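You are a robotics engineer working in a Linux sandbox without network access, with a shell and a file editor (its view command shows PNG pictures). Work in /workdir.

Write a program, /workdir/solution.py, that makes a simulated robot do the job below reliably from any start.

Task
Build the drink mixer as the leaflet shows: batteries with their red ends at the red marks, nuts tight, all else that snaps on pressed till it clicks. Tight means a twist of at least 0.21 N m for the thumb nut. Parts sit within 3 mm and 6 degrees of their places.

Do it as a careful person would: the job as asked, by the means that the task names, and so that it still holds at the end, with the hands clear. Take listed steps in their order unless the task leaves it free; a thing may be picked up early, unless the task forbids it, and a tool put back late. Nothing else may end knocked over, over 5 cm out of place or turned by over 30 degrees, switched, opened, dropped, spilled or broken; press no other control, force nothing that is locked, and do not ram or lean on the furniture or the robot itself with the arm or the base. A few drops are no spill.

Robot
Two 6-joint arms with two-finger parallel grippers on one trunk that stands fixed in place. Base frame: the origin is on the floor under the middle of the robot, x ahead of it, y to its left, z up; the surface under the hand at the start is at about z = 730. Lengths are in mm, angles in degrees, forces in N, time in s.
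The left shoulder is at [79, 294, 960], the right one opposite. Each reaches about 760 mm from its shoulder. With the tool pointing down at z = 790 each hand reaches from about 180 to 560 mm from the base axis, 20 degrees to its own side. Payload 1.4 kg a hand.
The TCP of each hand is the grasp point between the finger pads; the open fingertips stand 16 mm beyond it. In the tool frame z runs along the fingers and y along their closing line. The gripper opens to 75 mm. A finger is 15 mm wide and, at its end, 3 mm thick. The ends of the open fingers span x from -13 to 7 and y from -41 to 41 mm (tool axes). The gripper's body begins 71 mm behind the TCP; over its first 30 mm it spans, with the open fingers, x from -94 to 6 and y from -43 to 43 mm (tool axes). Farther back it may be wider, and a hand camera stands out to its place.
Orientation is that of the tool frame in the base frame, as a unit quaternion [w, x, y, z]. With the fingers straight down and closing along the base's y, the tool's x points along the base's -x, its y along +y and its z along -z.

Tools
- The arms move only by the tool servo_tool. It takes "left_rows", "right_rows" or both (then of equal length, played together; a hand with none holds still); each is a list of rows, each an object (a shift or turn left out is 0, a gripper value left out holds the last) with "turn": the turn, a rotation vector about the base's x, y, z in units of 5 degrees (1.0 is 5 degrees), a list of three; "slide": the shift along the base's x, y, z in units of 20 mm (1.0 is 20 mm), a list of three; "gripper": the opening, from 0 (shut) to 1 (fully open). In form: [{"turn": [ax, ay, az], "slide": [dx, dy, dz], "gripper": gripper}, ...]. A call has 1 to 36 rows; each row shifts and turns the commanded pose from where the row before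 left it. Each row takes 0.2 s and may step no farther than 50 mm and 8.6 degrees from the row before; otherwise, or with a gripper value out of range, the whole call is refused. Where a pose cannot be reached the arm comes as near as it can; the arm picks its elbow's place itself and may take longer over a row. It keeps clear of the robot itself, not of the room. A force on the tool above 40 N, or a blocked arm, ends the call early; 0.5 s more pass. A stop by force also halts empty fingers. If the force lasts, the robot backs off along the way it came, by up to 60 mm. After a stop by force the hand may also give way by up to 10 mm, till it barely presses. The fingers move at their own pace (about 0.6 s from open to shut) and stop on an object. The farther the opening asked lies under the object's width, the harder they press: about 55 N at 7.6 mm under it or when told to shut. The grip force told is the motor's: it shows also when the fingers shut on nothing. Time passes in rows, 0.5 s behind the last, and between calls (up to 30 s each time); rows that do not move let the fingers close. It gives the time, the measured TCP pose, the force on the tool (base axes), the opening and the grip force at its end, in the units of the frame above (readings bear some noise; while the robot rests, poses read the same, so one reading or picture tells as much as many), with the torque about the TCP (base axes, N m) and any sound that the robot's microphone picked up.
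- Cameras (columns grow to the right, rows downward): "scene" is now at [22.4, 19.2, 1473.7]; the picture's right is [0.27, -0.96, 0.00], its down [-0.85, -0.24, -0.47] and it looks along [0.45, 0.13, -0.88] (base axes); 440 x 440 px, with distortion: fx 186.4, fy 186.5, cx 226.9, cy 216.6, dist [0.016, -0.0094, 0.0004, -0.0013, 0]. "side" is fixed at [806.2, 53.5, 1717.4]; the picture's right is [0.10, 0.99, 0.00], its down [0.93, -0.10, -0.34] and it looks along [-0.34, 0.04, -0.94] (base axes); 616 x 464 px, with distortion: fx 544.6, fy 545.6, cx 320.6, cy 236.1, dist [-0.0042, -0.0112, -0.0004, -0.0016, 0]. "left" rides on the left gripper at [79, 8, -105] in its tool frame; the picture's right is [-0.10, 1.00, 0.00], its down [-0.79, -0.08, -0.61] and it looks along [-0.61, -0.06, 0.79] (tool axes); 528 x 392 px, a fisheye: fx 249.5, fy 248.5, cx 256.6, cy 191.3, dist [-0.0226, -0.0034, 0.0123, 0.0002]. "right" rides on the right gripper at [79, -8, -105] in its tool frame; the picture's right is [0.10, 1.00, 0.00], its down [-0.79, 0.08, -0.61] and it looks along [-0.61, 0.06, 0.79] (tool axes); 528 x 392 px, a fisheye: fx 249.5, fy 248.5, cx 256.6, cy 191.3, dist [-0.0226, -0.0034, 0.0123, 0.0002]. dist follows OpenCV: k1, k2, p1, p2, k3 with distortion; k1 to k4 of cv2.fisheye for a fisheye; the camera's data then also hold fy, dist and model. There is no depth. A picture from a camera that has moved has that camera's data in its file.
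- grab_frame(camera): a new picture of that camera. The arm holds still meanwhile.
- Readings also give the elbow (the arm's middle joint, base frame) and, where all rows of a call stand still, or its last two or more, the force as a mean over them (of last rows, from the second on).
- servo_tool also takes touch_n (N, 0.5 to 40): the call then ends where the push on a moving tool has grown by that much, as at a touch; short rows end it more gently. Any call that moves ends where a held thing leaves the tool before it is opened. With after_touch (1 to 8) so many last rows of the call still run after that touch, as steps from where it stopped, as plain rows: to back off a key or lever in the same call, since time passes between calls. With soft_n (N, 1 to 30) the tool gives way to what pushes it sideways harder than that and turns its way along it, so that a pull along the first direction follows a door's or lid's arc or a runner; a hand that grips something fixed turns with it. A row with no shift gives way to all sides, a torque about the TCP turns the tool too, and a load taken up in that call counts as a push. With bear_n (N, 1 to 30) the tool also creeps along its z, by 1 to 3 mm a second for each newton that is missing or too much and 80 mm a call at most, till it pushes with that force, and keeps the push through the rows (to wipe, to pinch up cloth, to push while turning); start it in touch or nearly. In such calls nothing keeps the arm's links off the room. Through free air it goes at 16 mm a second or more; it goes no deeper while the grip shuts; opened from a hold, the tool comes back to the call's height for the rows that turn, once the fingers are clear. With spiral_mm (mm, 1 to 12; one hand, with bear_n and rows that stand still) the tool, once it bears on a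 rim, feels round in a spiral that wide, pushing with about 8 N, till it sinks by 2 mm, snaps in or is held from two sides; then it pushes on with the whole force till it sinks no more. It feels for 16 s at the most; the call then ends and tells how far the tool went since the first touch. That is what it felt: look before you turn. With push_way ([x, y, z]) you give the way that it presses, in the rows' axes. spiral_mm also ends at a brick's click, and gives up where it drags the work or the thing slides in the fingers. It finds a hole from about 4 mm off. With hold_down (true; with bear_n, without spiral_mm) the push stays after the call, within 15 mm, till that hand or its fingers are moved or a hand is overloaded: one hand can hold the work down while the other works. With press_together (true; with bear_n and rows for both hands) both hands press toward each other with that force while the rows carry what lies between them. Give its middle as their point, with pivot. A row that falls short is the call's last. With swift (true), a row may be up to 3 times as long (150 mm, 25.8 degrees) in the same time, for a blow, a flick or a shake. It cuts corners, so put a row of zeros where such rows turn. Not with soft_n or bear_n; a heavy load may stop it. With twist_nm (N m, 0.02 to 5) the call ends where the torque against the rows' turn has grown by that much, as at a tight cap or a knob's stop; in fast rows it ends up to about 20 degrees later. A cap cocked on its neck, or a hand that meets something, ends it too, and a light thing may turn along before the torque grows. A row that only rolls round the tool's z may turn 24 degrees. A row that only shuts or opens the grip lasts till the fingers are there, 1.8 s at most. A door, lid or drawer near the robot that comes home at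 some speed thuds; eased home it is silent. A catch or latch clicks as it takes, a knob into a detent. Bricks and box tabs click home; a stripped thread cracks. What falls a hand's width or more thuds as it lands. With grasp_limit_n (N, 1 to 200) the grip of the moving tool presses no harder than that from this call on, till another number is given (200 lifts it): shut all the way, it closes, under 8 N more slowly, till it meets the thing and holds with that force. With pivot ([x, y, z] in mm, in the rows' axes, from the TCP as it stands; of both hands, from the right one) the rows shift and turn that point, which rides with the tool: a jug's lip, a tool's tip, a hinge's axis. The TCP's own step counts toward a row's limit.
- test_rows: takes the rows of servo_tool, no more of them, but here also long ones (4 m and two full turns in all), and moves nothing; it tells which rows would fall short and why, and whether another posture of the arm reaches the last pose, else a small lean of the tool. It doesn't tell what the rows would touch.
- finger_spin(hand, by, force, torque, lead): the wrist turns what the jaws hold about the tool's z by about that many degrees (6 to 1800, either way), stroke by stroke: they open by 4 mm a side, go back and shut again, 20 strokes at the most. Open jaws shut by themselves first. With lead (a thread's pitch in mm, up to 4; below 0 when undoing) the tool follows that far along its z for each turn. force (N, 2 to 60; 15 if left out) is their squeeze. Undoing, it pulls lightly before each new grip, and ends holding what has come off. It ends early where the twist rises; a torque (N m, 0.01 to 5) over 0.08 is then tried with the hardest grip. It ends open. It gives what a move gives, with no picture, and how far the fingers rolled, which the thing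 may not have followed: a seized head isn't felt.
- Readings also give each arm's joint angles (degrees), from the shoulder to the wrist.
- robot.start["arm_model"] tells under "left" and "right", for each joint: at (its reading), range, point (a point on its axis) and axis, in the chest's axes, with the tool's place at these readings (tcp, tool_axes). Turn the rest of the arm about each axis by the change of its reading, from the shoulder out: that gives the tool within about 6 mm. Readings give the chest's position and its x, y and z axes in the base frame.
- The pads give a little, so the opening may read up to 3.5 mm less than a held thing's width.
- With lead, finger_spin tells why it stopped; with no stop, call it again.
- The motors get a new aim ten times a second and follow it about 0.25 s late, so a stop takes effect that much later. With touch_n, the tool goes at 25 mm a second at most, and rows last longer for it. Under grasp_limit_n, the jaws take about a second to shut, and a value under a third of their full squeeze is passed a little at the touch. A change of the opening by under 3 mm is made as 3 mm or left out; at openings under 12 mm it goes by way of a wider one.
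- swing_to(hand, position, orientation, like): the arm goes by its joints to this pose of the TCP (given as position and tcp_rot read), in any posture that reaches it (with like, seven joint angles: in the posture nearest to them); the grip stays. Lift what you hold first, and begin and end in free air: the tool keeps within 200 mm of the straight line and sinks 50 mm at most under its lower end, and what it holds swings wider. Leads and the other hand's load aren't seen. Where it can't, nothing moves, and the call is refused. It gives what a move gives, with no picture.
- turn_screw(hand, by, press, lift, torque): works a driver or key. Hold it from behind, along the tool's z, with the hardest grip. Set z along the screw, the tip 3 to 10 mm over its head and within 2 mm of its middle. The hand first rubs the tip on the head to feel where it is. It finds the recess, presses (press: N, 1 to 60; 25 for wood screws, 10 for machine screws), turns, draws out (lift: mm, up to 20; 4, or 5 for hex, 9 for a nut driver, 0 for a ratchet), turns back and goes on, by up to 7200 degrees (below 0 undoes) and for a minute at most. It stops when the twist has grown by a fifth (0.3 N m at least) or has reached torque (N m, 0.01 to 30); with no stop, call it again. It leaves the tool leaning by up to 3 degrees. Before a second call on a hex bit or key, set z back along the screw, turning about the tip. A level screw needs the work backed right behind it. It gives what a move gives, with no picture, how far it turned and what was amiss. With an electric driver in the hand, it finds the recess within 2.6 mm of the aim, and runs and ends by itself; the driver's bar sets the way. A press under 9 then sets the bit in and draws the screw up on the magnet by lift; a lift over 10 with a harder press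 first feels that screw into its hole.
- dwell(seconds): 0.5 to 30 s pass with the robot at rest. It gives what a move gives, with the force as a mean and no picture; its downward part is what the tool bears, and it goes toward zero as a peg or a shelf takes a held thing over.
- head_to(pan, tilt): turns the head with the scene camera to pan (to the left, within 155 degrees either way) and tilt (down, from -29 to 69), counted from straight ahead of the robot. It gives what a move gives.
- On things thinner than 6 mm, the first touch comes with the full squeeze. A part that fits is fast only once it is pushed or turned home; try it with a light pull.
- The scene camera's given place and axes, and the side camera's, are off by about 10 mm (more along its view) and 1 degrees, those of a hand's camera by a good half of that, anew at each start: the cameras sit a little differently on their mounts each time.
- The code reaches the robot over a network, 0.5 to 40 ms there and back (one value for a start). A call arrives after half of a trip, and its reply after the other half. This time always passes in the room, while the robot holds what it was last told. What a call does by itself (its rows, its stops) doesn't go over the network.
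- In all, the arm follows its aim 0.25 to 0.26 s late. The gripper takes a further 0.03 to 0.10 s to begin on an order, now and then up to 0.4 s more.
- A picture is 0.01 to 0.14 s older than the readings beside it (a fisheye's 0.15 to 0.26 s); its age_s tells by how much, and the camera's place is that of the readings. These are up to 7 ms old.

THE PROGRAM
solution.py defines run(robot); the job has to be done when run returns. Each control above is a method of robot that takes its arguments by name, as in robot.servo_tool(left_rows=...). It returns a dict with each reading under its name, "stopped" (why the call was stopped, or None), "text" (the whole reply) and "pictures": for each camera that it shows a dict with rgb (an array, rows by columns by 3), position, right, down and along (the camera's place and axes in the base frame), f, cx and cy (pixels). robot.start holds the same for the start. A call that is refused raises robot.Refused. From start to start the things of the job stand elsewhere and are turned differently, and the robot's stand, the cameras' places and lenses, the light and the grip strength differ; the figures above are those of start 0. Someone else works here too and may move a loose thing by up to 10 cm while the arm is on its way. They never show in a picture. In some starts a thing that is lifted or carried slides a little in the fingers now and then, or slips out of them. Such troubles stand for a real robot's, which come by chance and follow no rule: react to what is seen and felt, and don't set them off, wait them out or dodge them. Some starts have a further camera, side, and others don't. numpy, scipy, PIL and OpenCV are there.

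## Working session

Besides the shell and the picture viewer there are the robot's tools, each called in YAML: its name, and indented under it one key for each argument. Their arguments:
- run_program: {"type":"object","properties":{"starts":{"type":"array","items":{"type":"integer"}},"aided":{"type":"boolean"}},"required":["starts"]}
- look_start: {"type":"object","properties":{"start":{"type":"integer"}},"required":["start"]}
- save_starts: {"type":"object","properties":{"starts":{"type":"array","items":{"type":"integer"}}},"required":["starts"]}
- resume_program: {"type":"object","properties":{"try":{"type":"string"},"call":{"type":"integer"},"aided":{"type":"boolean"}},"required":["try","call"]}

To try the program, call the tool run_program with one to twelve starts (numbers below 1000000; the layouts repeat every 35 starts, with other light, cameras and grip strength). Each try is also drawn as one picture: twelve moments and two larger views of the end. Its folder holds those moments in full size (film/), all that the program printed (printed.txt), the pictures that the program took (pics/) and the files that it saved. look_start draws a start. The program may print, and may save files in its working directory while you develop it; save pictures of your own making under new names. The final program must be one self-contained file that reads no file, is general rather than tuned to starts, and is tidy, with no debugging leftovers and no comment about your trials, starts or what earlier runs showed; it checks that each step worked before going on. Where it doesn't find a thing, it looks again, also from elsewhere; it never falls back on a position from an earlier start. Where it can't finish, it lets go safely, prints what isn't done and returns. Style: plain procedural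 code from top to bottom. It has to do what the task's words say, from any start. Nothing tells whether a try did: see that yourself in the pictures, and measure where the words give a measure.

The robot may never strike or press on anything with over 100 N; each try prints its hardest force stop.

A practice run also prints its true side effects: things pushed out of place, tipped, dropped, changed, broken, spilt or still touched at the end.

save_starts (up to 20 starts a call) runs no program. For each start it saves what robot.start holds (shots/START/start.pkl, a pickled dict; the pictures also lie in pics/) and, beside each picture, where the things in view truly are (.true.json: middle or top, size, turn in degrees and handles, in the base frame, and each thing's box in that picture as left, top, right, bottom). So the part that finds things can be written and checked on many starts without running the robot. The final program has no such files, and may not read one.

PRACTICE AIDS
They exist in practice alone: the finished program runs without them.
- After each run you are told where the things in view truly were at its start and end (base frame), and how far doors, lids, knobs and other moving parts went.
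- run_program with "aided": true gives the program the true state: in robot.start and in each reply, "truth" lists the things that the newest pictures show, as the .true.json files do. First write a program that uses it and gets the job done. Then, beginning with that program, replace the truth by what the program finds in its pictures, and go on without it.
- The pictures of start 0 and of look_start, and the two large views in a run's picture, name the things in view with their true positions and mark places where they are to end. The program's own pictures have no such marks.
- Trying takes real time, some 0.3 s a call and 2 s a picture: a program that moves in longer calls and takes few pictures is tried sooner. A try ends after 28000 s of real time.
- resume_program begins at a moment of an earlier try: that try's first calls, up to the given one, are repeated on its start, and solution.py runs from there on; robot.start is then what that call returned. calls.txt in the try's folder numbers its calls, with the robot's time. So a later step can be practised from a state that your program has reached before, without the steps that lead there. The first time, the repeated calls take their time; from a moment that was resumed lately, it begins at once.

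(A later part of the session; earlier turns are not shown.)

View /workdir/v/a.png

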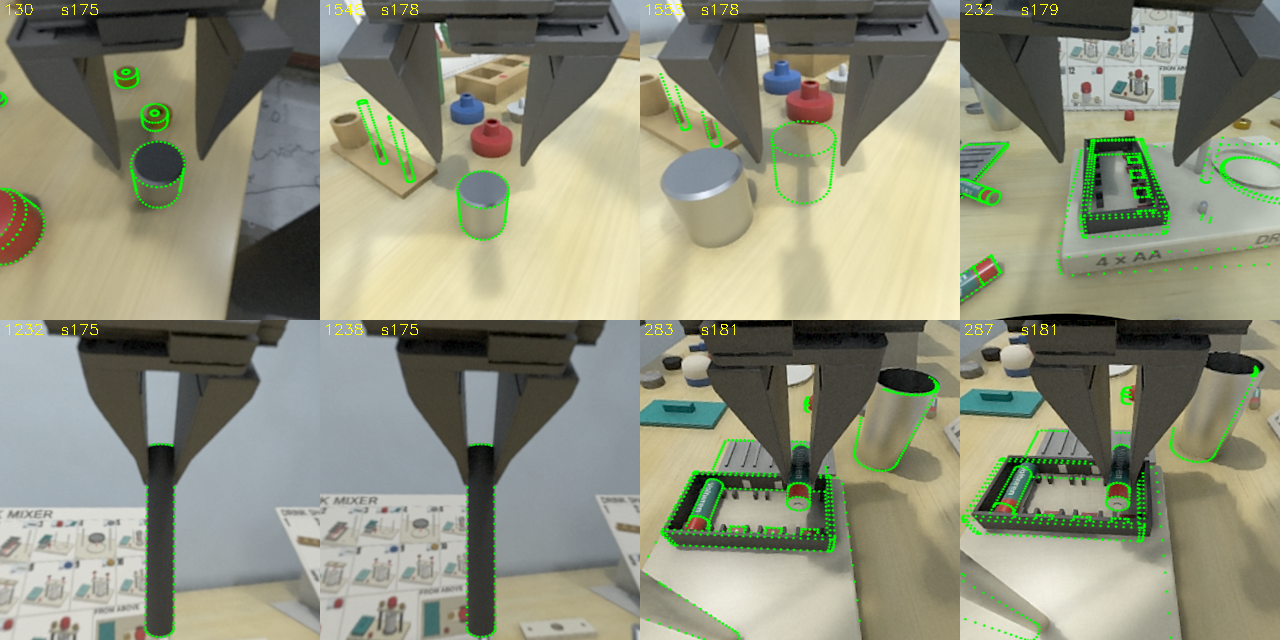

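```bash
cd /workdir && wc -l src/* && cat src/00_head* src/65_holds* src/70_looking*
```

```text
    13 src/00_head.py
   155 src/10_geometry.py
   141 src/20_shapes.py
   144 src/30_calibrate.py
    84 src/40_fit.py
   222 src/42_find.py
   174 src/45_robot.py
    51 src/50_survey.py
   224 src/60_paths.py
   106 src/65_holds.py
   145 src/70_looking.py
   292 src/75_handling.py
   329 src/80_planning.py
    30 src/90_run.py
  2110 total
"""Builds the drink mixer as its leaflet shows."""
import functools
import itertools
import math
from types import SimpleNamespace

import cv2
import numpy as np
from scipy import ndimage, sparse
from scipy.spatial import ConvexHull
from scipy.spatial.transform import Rotation


# ---------------------------------------------------------------- ways to hold and to seat the parts

ANY_TURN = range(0, 360, 15)
TILTS = (-40, -30, -20, -10, 0, 10, 20, 28, 35, 42, 48, 52)


def hold(point, width, depth, tilt, heading=0, frame=np.eye(3), seats=True):
    """A way to hold a part: the tool's pose in the part's frame, with the fingers reaching so deep past the point."""
    R = pointing(0, tilt)
    outline = np.array([(6, 0, -60), (6, 0, 16), (-7, 0, 16), (-19, 0, 0), (-38, 0, -22)]) @ R.T
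    level = outline[:, 2].min() + depth
    cuts = [a + (b - a) * (level - a[2]) / (b[2] - a[2]) for a, b in zip(outline, outline[1:]) if (a[2] - level) * (b[2] - level) < 0]
    pinch = (cuts[0] + cuts[-1]) / 2 @ R if tilt < 60 else np.array([-1.5, 0, 7])
    R = frame @ pointing(heading, tilt)
    return {"G": pose(point - R @ pinch, R), "pinch": pinch, "width": width, "tilt": abs(tilt), "seats": seats}


HOLDS = {
    "base": [hold((-86, y, 37), 58, 7, tilt, heading) for y in (-30, 0, 30) for tilt in TILTS[3:] for heading in (90, -90)],
    "battery": [hold((0, 0, -0.3), 13.7, 4, tilt, heading, LYING.T) for heading in (0, 180) for tilt in (-42, -32, -22, -10, 0, 10, 22, 32, 42, 48, 52)]
               + [hold((0, 0, 0), 49, 4, tilt, heading, LYING.T, False) for heading in (90, -90) for tilt in TILTS],
    "knob": [hold((0, 0, 8), 20.8, 5, tilt) for tilt in TILTS] + [hold((0, 0, 10), 20.8, 3.5, 55)],
    "cover": [hold((0, 0, 14), width, 5, tilt, heading) for width, heading in ((11.2, 90), (42, 0)) for tilt in TILTS],
    "dish": [hold((0, y, 9), 2, 3.5, tilt) for y in (-29.2, 29.2) for tilt in (*TILTS[3:], 54)],
    "beaker": [hold((0, 0, 84), 58, 5, tilt) for tilt in (*TILTS, 57, 63, 69, 75, 80)],
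    "sleeve": [hold((0, 0, z), 17.4, 12, tilt) for z in (75, 95) for tilt in (*TILTS[3:], 57, 63, 69, 75, 81)],
    "bridge": [hold((x, 0, 7), 43.6, 5, tilt) for x in (-30, 0, 30) for tilt in TILTS]
              + [hold((x, 0, 9), 56.5, 3.5, tilt, 90, seats=False) for x in (-39.5, 39.5) for tilt in TILTS[4:]],
    "ring": [hold((0, 0, 4.8), 21.2, 3.3, tilt) for tilt in TILTS],
    "nut": [hold((0, 0, 8), 27.2, 5, tilt) for tilt in TILTS],
    "whisk": [hold((0, 0, 106), 28.6, 4, tilt) for tilt in (*TILTS, 57, 63, 69, 75)]
             + [hold((-7.5, 0, 100.7), 20, 4, 0, heading, LYING.T, False) for heading in (90, -90)],
    "motor": [hold((0, 0, 28), 39.2, 8, tilt) for tilt in TILTS] + [hold((0, 0, 34), 39.2, 5, tilt) for tilt in (57, 62)],
    "cap": [hold((0, 0, 20), 47.8, 8, tilt) for tilt in TILTS] + [hold((0, 0, 24), 47.8, 5, 57), hold((-3, 0, 26), 47.8, 3.5, 61)],
}
TURNS = {"base": (0,), "battery": (0,), "cover": (0, 180), "bridge": (0, 180)}
PICK_LIFT = {"sleeve": 90, "motor": 50, "cap": 50}
HOVER = 22
ROOM_TO_OPEN = 14


def fitting(places, entry, steepest=75, snaps=False, spare=8, R=np.eye(3)):
    """How a part goes on: its seats on the base, how far above them it meets its guide, the most the
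    fingers may tilt, whether it snaps, and how much wider the fingers may open there."""
    return SimpleNamespace(seats=[pose(place, R) for place in places], entry=entry, steepest=steepest, snaps=snaps, spare=spare)


LEAFLET = {
    "battery": fitting([(-86, y, 31) for y in SLOTS], 16.5, 32, True, 3.5, LYING),
    "knob": fitting([(-26, -50, 24.5)], 8.5, 35, True),
    "cover": fitting([(-86, 0, 38)], 5, 35, True, 10),
    "dish": fitting([(50, 0, 24)], 4),
    "beaker": fitting([(50, 0, 29)], 7.5),
    "sleeve": fitting([(-4, 0, 24), (104, 0, 24)], 146),
    "bridge": fitting([(50, 0, 138)], 32),
    "ring": fitting([(-4, 0, 150), (104, 0, 150)], 20),
    "nut": fitting([(-4, 0, 166), (104, 0, 166)], 4),
    "whisk": fitting([(50, 0, 50)], 100),
    "motor": fitting([(50, 0, 150)], 12, 28, True),
    "cap": fitting([(50, 0, 162)], 28, 28, True),
}


def ease(hand, T, width, maps, lift, seat=False):
    """How comfortably the hand comes straight down to this pose; below 0 if it cannot. A seat has room for the fingertips."""
    if reach(hand, T[:3, 3]) > 790:
        return -1
    postures = [joints(hand, T)]
    if joint_slack(hand, postures[0]) < 2:
        return -1
    postures.append(joints(hand, raised(T, lift)))
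    slack = min(joint_slack(hand, q) for q in postures)
    if slack < 2:
        return -1
    postures += [joints(hand, raised(T, up)) for up in np.arange(20, lift - 10, 25)]
    tips, rest = 22, 22
    for q in postures:
        tips, rest = np.minimum((tips, rest), clearances(hand, q, width, maps))
        if (tips < 0 and not seat) or rest < 2:
            return -1
    tilt = tilt_of(T @ pose(R=DOWN))
    space = min(rest, 15) - 2 * max(7 - rest, 0) + 0.8 * min(tips, 7) + 0.6 * min(slack, 16)
    space -= 7 * (not seat and margin_of(maps, apply(T, SIGHT)) < 0)
    return max(12 + space - 0.1 * tilt - 0.1 * max(tilt - 30, 0) - 25 * min(abs(T[2, 1]), 0.2), 0)


def lift_at(kind, T):
    """How far straight up a part is taken from this pose to be free, also of a guide that it sits on."""
    seats = [the_base()["T"] @ seat for seat in LEAFLET[kind].seats] if kind in LEAFLET else []
    guides = [seat[2, 3] + LEAFLET[kind].entry + HOVER - T[2, 3] for seat in seats if norm(gap(seat, T)[0][:2]) < 9 and T[2, 3] > seat[2, 3] - 9]
    return max([PICK_LIFT.get(kind, 45)] + guides)


def ways_to(kind, T, maps, among=None, seat=False):
    """For each hand and hold that can reach a part at this pose: the ease, and the best turn about the part's axis."""
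    lift, spare = (LEAFLET[kind].entry + HOVER, LEAFLET[kind].spare) if seat else (lift_at(kind, T), ROOM_TO_OPEN)
    T, ways = grounded(kind, T), {}
    for hand, n in [(hand, n) for hand in SIDE for n in range(len(HOLDS[kind]))] if among is None else among:
        grip = HOLDS[kind][n]
        if not seat or (grip["seats"] and grip["tilt"] <= LEAFLET[kind].steepest):
            widths = [min(grip["width"] + spare, 75)] + [grip["width"]] * (kind == "battery" and not seat)
            level = [turn for turn in TURNS.get(kind, ANY_TURN) if abs((T @ yawed(turn) @ grip["G"])[2, 1]) < 0.3]
            best = max(((min(ease(hand, T @ yawed(turn) @ grip["G"], width, maps, lift, seat) for width in widths), turn) for turn in level), default=[-1])
            if best[0] >= 0:
                ways[hand, n] = best
    return ways
# ---------------------------------------------------------------- keeping track of the parts

FIRM = ("sleeve", "bridge", "motor")


def the_base():
    return state.things[0]


def mounted(*kinds):
    return [thing for thing in state.things if "seat" in thing and (thing["kind"] in kinds or not kinds)]


def loose(*kinds):
    return [thing for thing in state.things if "seat" not in thing and thing["kind"] in (kinds or LEAFLET)]


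def free_seats(kind):
    return [seat for seat in LEAFLET[kind].seats if not any(norm(part["seat"][:2, 3] - seat[:2, 3]) < 9 for part in mounted(kind))]


def put_base(T):
    the_base()["T"] = T
    for part in mounted():
        part["T"] = T @ part["seat"]


def take_stock(views):
    """Finds the base and all parts that are not yet on it, and maps the rest of the room."""
    fitted, known = mounted(), []
    add_depth(views, [])
    for kind, count in COUNTS.items():
        wanted = count - len(mounted(kind))
        seats = [known[0]["T"] @ seat for seat in free_seats(kind)] if kind in state.handled and known else []
        found = search(kind, views, known, wanted, [thing["T"] for thing in loose(kind)], seats) if wanted else []
        trace("found", kind, *["%.2f@%d,%d,%d" % (t["score"], *t["T"][:3, 3]) for t in found[:wanted + 1]])  #D
        found = [thing for thing in found[:wanted] if thing["score"] > 0.28]
        if kind == "base":
            if not found:
                raise Trouble("the base is not to be seen")
            for part in fitted:
                part["T"] = found[0]["T"] @ part["seat"]
            found += fitted + loose("peg")
        known += found
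        add_depth(views, found)
    state.things = known
    state.clutter, state.bare = map_clutter(views)


def look_around():
    """New pictures of the whole table, from above all that has been built."""
    views, maps = [], room()
    for hand in SIDE:
        work_with(hand, 75)
        for x, y, z, heading, tilt, roll in SURVEY:
            try:
                travel(hand, mirrored(hand, x, y, z + 35, heading, tilt + 6, roll), maps)
            except Trouble:
                continue
            views.append(dict(picture(hand), clear=state.clear[hand]))
    return views


def look(hand):
    """A close picture; what the hand holds hides part of it."""
    view = picture(hand)
    if state.held:
        state.held["T"] = view["tool"] @ inv(state.held["G"])
        view["hands"].append((SHAPES[state.held["kind"]], state.held["T"]))
    return view


def moved(piece, by):
    if "planes" in piece:
        return hull(piece["corners"] + by)
    return dict(piece, low=piece["low"] + by[2], high=piece["high"] + by[2], at=piece["at"] + by * [1, 1, 0])


def refit_base(view, radius=10):
    """Fits the base, with the parts that sit on it without play, to a close picture."""
    T, firm = the_base()["T"], mounted(*FIRM)
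    shape = SHAPES["base"] + [moved(piece, part["seat"][:3, 3]) for part in firm for piece in SHAPES[part["kind"]]]
    others = shapes_near(all_but(the_base(), state.held, *firm), T[:3, 3])
    starts = [T] + ([slide_onto(shape, yawed(yaw_of(T), [*T[:2, 3], TABLE]), [view], radius, others)] if radius else [])
    T, match = max((fit(shape, start, [view], [3, 3, 1.5, 0.6, 0.6, 2], others) for start in starts), key=lambda result: result[1])
    trace("  base", *gap(the_base()["T"], T), "m %.2f" % match)  #D
    if match < 0.27:
        raise Trouble("the base is not where it was")
    put_base(T)


def refit(thing, views):
    """Fits a loose part to close pictures, unless something hides most of it; the first picture also has to show that it is there."""
    kind, T = thing["kind"], thing["T"]
    if kind == "base":
        return refit_base(views[-1])
    others, view = shapes_near(all_but(thing), T[:3, 3]), views[-1]
    if len(shown_edges(SHAPES[kind], T, view, others)[0]) < 0.55 * len(shown_edges(SHAPES[kind], T, view, [])[0]):
        return
    if len(views) == 1:
        T = slide_onto(SHAPES[kind], T, views, 7, others)
    T, match = fit(SHAPES[kind], T, views, leeway(kind), others, pose(apply(T, MIDDLES[kind])))
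    trace("  fit", kind, *gap(thing["T"], T), "m %.2f c %.2f" % (match, paint_match(kind, T, [view], others)))  #D
    colour = paint_match(kind, T, [view], others)
    if (match < 0.14 and colour < 0.4) or (len(views) == 1 and match + min(colour, 0.3) < 0.42):
        raise Trouble(f"the {kind} is not where it was")
    thing["T"] = T


def is_holding(hand):
    width = state.held["grip"]["width"]
    return max(width - 3.5, 0.6) < state.width[hand] < width + 3.5


def check_hold(hand, lifted=True):
    """Takes a picture and corrects where the part sits in the fingers: they push it level as they shut, and later it may slide down."""
    thing = state.held
    if not is_holding(hand):
        raise Trouble(f"the {thing['kind']} is not in the fingers")
    view = look(hand)
    closing = view["tool"][:3, 1]
    frame = yawed(np.degrees(np.arctan2(-closing[0], closing[1])), apply(view["tool"], thing["grip"]["pinch"]))
    spread = [0.3, 0.7, 1.5, 0.7, 3, 0.7] if lifted else [1, 1, 0.3, 0.7, 1, 1]
    others = shapes_near(all_but(thing), frame[:3, 3])
    fits = [fit(SHAPES[thing["kind"]], raised(thing["T"], -drop), [dict(view, hands=view["hands"][:2])], spread, others, frame)
            for drop in ((0, 4, 8, 12) if lifted else (0,))]
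    T, match = max(fits, key=lambda result: result[1] + 0.08 * (result is fits[0]))
    trace("  in hand", *gap(inv(frame) @ thing["T"], inv(frame) @ T), "m", *["%.2f" % f[1] for f in fits])  #D
    if match > 0.15:
        thing["T"], thing["G"] = T, inv(T) @ view["tool"]
    return view


def sits_at(thing, seat, view):
    """Whether a picture shows the part in its seat; its pose is set to what is seen."""
    refit_base(view)
    kind, T = thing["kind"], the_base()["T"] @ seat
    others = shapes_near(all_but(thing), T[:3, 3])
    frame = pose(apply(T, MIDDLES[kind]))
    fits = [fit(SHAPES[kind], start, [view], [2, 2, 0.7, 1, 1, 2], others, frame) for start in (T, slide_onto(SHAPES[kind], T, [view], 8, others))]
    thing["T"], match = max(fits, key=lambda result: result[1] + 0.08 * (result is fits[0]))
    shift, turn = gap(inv(the_base()["T"]) @ T, inv(the_base()["T"]) @ thing["T"])
    trace("  SITS", kind, shift, turn, "m", *["%.2f" % f[1] for f in fits], "c %.2f" % paint_match(kind, thing["T"], [view], others))  #D
    play = 1.6 + 0.4 * sum(failed == kind for failed, _ in state.failed) if kind == "beaker" else 3.5
    return match > 0.15 and norm(shift) < 3.5 and norm(shift[:2]) < play
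```

```bash
cd /workdir && cat src/75_handling*
```

```text
# ---------------------------------------------------------------- handling the parts

PECKS = [(0, 0), (-2.3, 0), (2.3, 0), (-1.2, 2), (-1.2, -2), (1.2, 2), (1.2, -2), (0, 0), (-4.5, 0), (4.5, 0),
         (-3.5, 2), (-3.5, -2), (3.5, 2), (3.5, -2)]
LENGTHWISE_PECKS = [(0, 0), (-1.7, 0), (1.7, 0), (-3.4, 0), (3.4, 0), (0, 0), (-5, 0), (5, 0)]
WHISK_NECK = 9.5
NUT_SEAT, NUT_PITCH, NUT_TORQUE = 159, 1.25, 0.42


def grasp(hand, thing, n, turn):
    """Brings the fingers round a thing, looking on the way, and shuts them."""
    kind, grip = thing["kind"], HOLDS[thing["kind"]][n]
    thing["T"] = thing["T"] @ yawed(turn)
    lift = lift_at(kind, thing["T"])
    state.handled.add(kind)
    work_with(hand, grip["width"] + ROOM_TO_OPEN)
    travel(hand, raised(thing["T"] @ grip["G"], lift))
    views = [look(hand)]
    refit(thing, views)
    settle(hand, raised(thing["T"] @ grip["G"], lift - 3), 2.5)
    for up, within in ((20, 1.5), (0, 0.8)):
        follow(hand, [raised(thing["T"] @ grip["G"], up + 2)], 12)
        settle(hand, raised(thing["T"] @ grip["G"], up), within)
        views.append(look(hand))
        refit(thing, views)
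    settle(hand, thing["T"] @ grip["G"], 1.2)
    jaws(hand, 0)
    off = inv(tool(hand)) @ thing["T"] @ grip["G"]
    thing.update(grip=grip, G=grip["G"] @ inv(pose(off[:3, 3] * [1, 0, 1], rot(rotvec(off) * [0, 1, 0]))))
    state.held = thing
    trace("  shut", kind, off[:3, 3], rotvec(off), "w", state.width[hand])  #D
    if not is_holding(hand):
        release(hand, ROOM_TO_OPEN)
        raise Trouble(f"the fingers missed the {kind}")


def pick(hand, thing, n, turn):
    grasp(hand, thing, n, turn)
    if thing["kind"] == "sleeve" and abs(thing["T"][2, 3] - TABLE - 8) < 4 and tilt_of(thing["T"]) < 10:
        state.things.append({"kind": "peg", "T": pose([*thing["T"][:2, 3], TABLE])})
    check_hold(hand, lifted=False)
    back_out(hand)
    check_hold(hand)


def release(hand, spare):
    relax(hand)
    thing, state.held = state.held, None
    thing["T"] = tool(hand) @ inv(thing["G"])
    jaws(hand, max(thing["grip"]["width"], state.width[hand]) + spare)


def set_down(hand, T):
    """Sets the held part down on the table at this pose."""
    thing = state.held
    travel(hand, raised(T @ thing["G"], 35))
    check_hold(hand)
    follow(hand, [raised(T @ thing["G"], 9)], 10)
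    settle(hand, raised(T @ thing["G"], 6), 1.2)
    lower(hand, raised(T @ thing["G"], -4), most=5)
    release(hand, ROOM_TO_OPEN)
    thing["T"] = shifted(T, (thing["T"][:3, 3] - T[:3, 3]) * [1, 1, 0])
    back_out(hand)
    refit(thing, [look(hand)])


def rake(hand, thing, T, pull):
    """Sets the shut fingertips on a part, or into it, at this pose, and draws it along."""
    offset = T[:3, 3] - thing["T"][:3, 3]
    state.handled.add(thing["kind"])
    work_with(hand, 0)
    travel(hand, raised(T, 30))
    refit(thing, [look(hand)])
    T = pose([*(thing["T"][:3, 3] + offset)[:2], T[2, 3]], T[:3, :3])
    settle(hand, raised(T, 12), 1.5)
    if lower(hand, T, most=18) > 13:
        raise Trouble("the fingertips land too high")
    press(hand, 4, apply(tool(hand), [0, 0, 16]))
    start = tool(hand)
    for _ in range(3):
        left = (pull - gap(start, tool(hand))[0]) * [1, 1, 0]
        if left @ unit(pull) < 8 or not servo(hand, rows_along(pose(), [pose(left * min(1, 45 / norm(left)))], 6) + [{}]):
            break
    thing["T"] = drawn(thing, gap(start, tool(hand))[0] * [1, 1, 0])
    trace("  raked", *gap(start, tool(hand)), state.reply[hand + "_wrist_force"])  #D
    back_out(hand)
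    refit(thing, [look(hand)])


def drawn(thing, pull):
    """Where a part ends when the fingertips on it move so far: one that lies on its side rolls half as far."""
    across = np.cross(UP, thing["T"][:3, 2])
    return shifted(thing["T"], pull - across * (across @ pull) / 2)


def drag_base(hand, n):
    """Takes the base by its battery box and slides it to its goal."""
    base = the_base()
    grasp(hand, base, n, 0)
    goal = base["goal"] @ base["G"]
    goal[2, 3] = tool(hand)[2, 3]
    steer(hand, [goal], 8)
    for _ in range(3):
        shift, turn = gap(tool(hand), goal)
        servo(hand, rows_along(pose(), [pose(shift.clip(-15, 15) * [1, 1, 0], rot(turn.clip(-5, 5) * [0, 0, 1]))], 8) + [{}])
    release(hand, ROOM_TO_OPEN)
    box = apply(tool(hand), base["grip"]["pinch"])
    flat = yawed(yaw_of(base["T"]), [0, 0, TABLE])
    put_base(shifted(flat, (box - apply(flat @ inv(base["T"]), box)) * [1, 1, 0]))
    back_out(hand)
    refit_base(look(hand), 20)


def over(seat, up, aside=(0, 0, 0)):
    """The tool's pose that has the held part so far above its seat."""
    return shifted(the_base()["T"] @ seat @ state.held["G"], UP * up + aside)


def touch(hand, seat, entry, offset):
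    """Lets the part down on its guide, off the middle along and across the fingers. Gives the height above the seat that it comes to."""
    closing = tool(hand)[:3, 1] * [1, 1, 0]
    aside = offset[0] * np.cross(closing, UP) + offset[1] * closing
    relax(hand)
    steer(hand, [over(seat, entry + 7, (tool(hand)[:3, 3] - over(seat, 0)[:3, 3]) * [1, 1, 0])])
    settle(hand, over(seat, entry + 5, aside), 1.0)
    height = entry - 7 + lower(hand, over(seat, entry - 7, aside))
    trace("  touch", offset, "%.1f" % (height - entry), part_at(hand, seat))  #D
    if not is_holding(hand):
        raise Trouble(f"the {state.held['kind']} was knocked out of the fingers")
    return height


def enter(hand, seat, entry):
    """Tries spot after spot till the part sinks past its guide's rim; a shallow guide's rim is felt first."""
    rim = entry if entry > 6 else touch(hand, seat, entry, (6, 0))
    pecks = LENGTHWISE_PECKS if state.held["kind"] == "battery" else PECKS
    return any(touch(hand, seat, entry, offset) < rim - (4.5 if entry > 6 else 2.2) for offset in pecks)


def sink(hand, seat, height):
    """Lowers the part along its guide. Gives how far above this height it stays."""
    return lower(hand, over(seat, height, (tool(hand)[:3, 3] - over(seat, 0)[:3, 3]) * [1, 1, 0]))


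def press_home(hand, at, snaps):
    """Presses down through this point, harder and harder, till a snap is heard."""
    point = apply(inv(tool(hand)), at)
    for newtons in (9, 13, 17, 21, 25, 29):
        if state.snaps > snaps or not press(hand, newtons, apply(tool(hand), point)):
            break
        trace("  press", newtons, tool(hand)[:3, 3], state.reply[hand + "_wrist_force"])  #D
    relax(hand)
    return state.snaps > snaps


def fingertips_at(point, R):
    """The tool's pose, with these axes, at which the shut fingers' lowest part is at this point."""
    tips = np.vstack([TIP, TIP * [1, -1, 1]]) @ R.T
    return pose(point - tips[tips[:, 2] < tips[:, 2].min() + 1].mean(0), R)


def push_home(hand, thing):
    """Presses a part that lies in its seat with the shut fingertips. Tells whether it snapped."""
    top = np.r_[apply(thing["T"], MIDDLES[thing["kind"]])[:2], apply(thing["T"], SKINS[thing["kind"]])[:, 2].max()]
    T, snaps = fingertips_at(top, tool(hand)[:3, :3]), state.snaps
    jaws(hand, 0)
    settle(hand, raised(T, 7), 1.0)
    lower(hand, raised(T, -4))
    press_home(hand, top, snaps)
    follow(hand, [raised(T, 25)], 8)
    return state.snaps > snaps


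def insert(hand, seat):
    """Takes the held part from above its seat all the way in. Tells whether it got there; it may still have to snap."""
    kind, snaps = state.held["kind"], state.snaps
    how = LEAFLET[kind]
    travel(hand, over(seat, how.entry + HOVER))
    refit_base(check_hold(hand))
    follow(hand, [over(seat, how.entry + 10)], 10)
    settle(hand, over(seat, how.entry + 8), 1.2)
    refit_base(check_hold(hand), 0)
    if not enter(hand, seat, how.entry):
        return False
    if kind == "whisk" and (sink(hand, seat, WHISK_NECK + 5) > 3 or not enter(hand, seat, WHISK_NECK)):
        return False
    height = sink(hand, seat, -5) - 5
    trace("  down %.1f" % height, part_at(hand, seat))  #D
    middle = apply(tool(hand) @ inv(state.held["G"]), MIDDLES[kind])
    if how.snaps:
        return height < 11 and (press_home(hand, middle, snaps) or height < 6)
    if height > 3.5:
        press(hand, 9, middle)
        trace("  pushed", part_at(hand, seat))  #D
        relax(hand)
        height = sink(hand, seat, -5) - 5
    if kind == "beaker" and height < 4.5:
        relax(hand)
        settle(hand, over(seat, height + 2), 0.6)
        trace("  centred", part_at(hand, seat))  #D
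    return height < 4.5


def mount(hand, thing, seat, turn):
    """Seats the held part, lets go and looks whether it sits."""
    snaps = state.snaps
    if not any(insert(hand, seat @ yawed(turn)) for _ in range(2)):
        raise Trouble(f"the {thing['kind']} does not go in")
    release(hand, LEAFLET[thing["kind"]].spare)
    follow(hand, [raised(tool(hand), 30)], 8)
    finish(hand, thing, seat, state.snaps > snaps)


def finish(hand, thing, seat, snapped):
    """Looks whether a part sits; one that has yet to snap is pressed home first."""
    thing["checked"] = True
    sits = sits_at(thing, seat, look(hand))
    if LEAFLET[thing["kind"]].snaps and not snapped:
        snapped = push_home(hand, thing)
        sits = sits_at(thing, seat, look(hand)) and (snapped or state.snaps > sum(LEAFLET[part["kind"]].snaps for part in mounted()))
    if sits:
        thing.update(seat=seat, T=the_base()["T"] @ seat)


def widest_stroke(nut):
    """The hand, the hold and the first and last angle of the longest clockwise stroke on a nut."""
    maps, strokes = room(nut), []
    for hand in SIDE:
        for grip in HOLDS["nut"]:
            poses = [nut["T"] @ yawed(turn) @ grip["G"] for turn in ANY_TURN]
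            free = [min(joint_slack(hand, joints(hand, raised(T, up))) for up in (-8, 0)) > 7 and ease(hand, T, 37, maps, 20, True) >= 0 for T in poses]
            span = -15
            for k, clear in enumerate(free * 2):
                span = min(span + 15, 180) if clear else -15
                strokes.append((span - grip["tilt"] + 20 * (hand == state.hand), span, hand, grip, 15 * k))
    _, span, hand, grip, first = max(strokes, key=lambda stroke: stroke[0])
    if span < 30:
        raise Trouble("no room to turn the nut")
    return hand, grip, first, first - span


def twist(hand, T, degrees, **options):
    """Commands a further clockwise turn about this pose's axis."""
    steps = np.linspace(0, degrees, math.ceil(degrees / 5) + 1)[1:]
    path = [as_read(hand, T @ yawed(-step) @ inv(T) @ tool(hand)) for step in steps]
    return servo(hand, rows_along(state.read[hand], path, 20), **options)


def pull_tight(hand, T, room_left):
    """Turns on by small steps, as far as there is room, till the nut bears the torque."""
    torques = [0]
    for _ in range(int(min(room_left, 45) / 3)):
        if not twist(hand, T, 3) or not servo(hand, [{}, {}]):
            break
        torques.append(state.reply[hand + "_torque"][2])
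        if min(torques[-2:]) > NUT_TORQUE - 0.05 and np.mean(torques[-2:]) > NUT_TORQUE:
            trace("  tight", np.array(torques) * 100)  #D
            return True
    trace("  not tight", np.array(torques) * 100)  #D
    return False


def tighten(nut):
    """Screws a nut down stroke by stroke till it is tight."""
    hand, grip, first, last = widest_stroke(nut)
    trace("TIGHTEN", hand, grip["tilt"], first, last)  #D
    work_with(hand, 37)
    travel(hand, raised(nut["T"] @ yawed(first) @ grip["G"], 20))
    for stroke in range(int(4000 / (first - last))):
        if stroke % 4 == 0:
            refit_base(look(hand))
        T = nut["T"]
        settle(hand, T @ yawed(first) @ grip["G"], 1.0)
        jaws(hand, 0)
        if abs(state.width[hand] - grip["width"]) > 3:
            jaws(hand, 37)
            del nut["seat"]
            raise Trouble("the nut is off its post")
        start = tool(hand)
        free = servo(hand, [row([0, 0, -3])]) and twist(hand, T, first - last, twist_nm=0.2)
        turned = (yaw_of(start @ inv(tool(hand))) + 30) % 360 - 30
        trace("  stroke", stroke, "%.0f" % turned, (inv(T) @ tool(hand) @ inv(grip["G"]))[:3, 3], nut["seat"][2, 3], state.reply[hand + "_torque"])  #D
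        nut["tight"] = not free and pull_tight(hand, T, first - last - turned + 5)
        relax(hand)
        jaws(hand, 37)
        nut["seat"] = raised(nut["seat"], max(-NUT_PITCH * turned / 360, NUT_SEAT - nut["seat"][2, 3]))
        put_base(the_base()["T"])
        if nut["tight"]:
            return
        now = first - (yaw_of(start @ inv(tool(hand))) + 30) % 360 + 30
        follow(hand, [nut["T"] @ yawed(turn) @ grip["G"] for turn in [*np.arange(now, first, 7), first]], 25)
    raise Trouble("the nut does not get tight")
```

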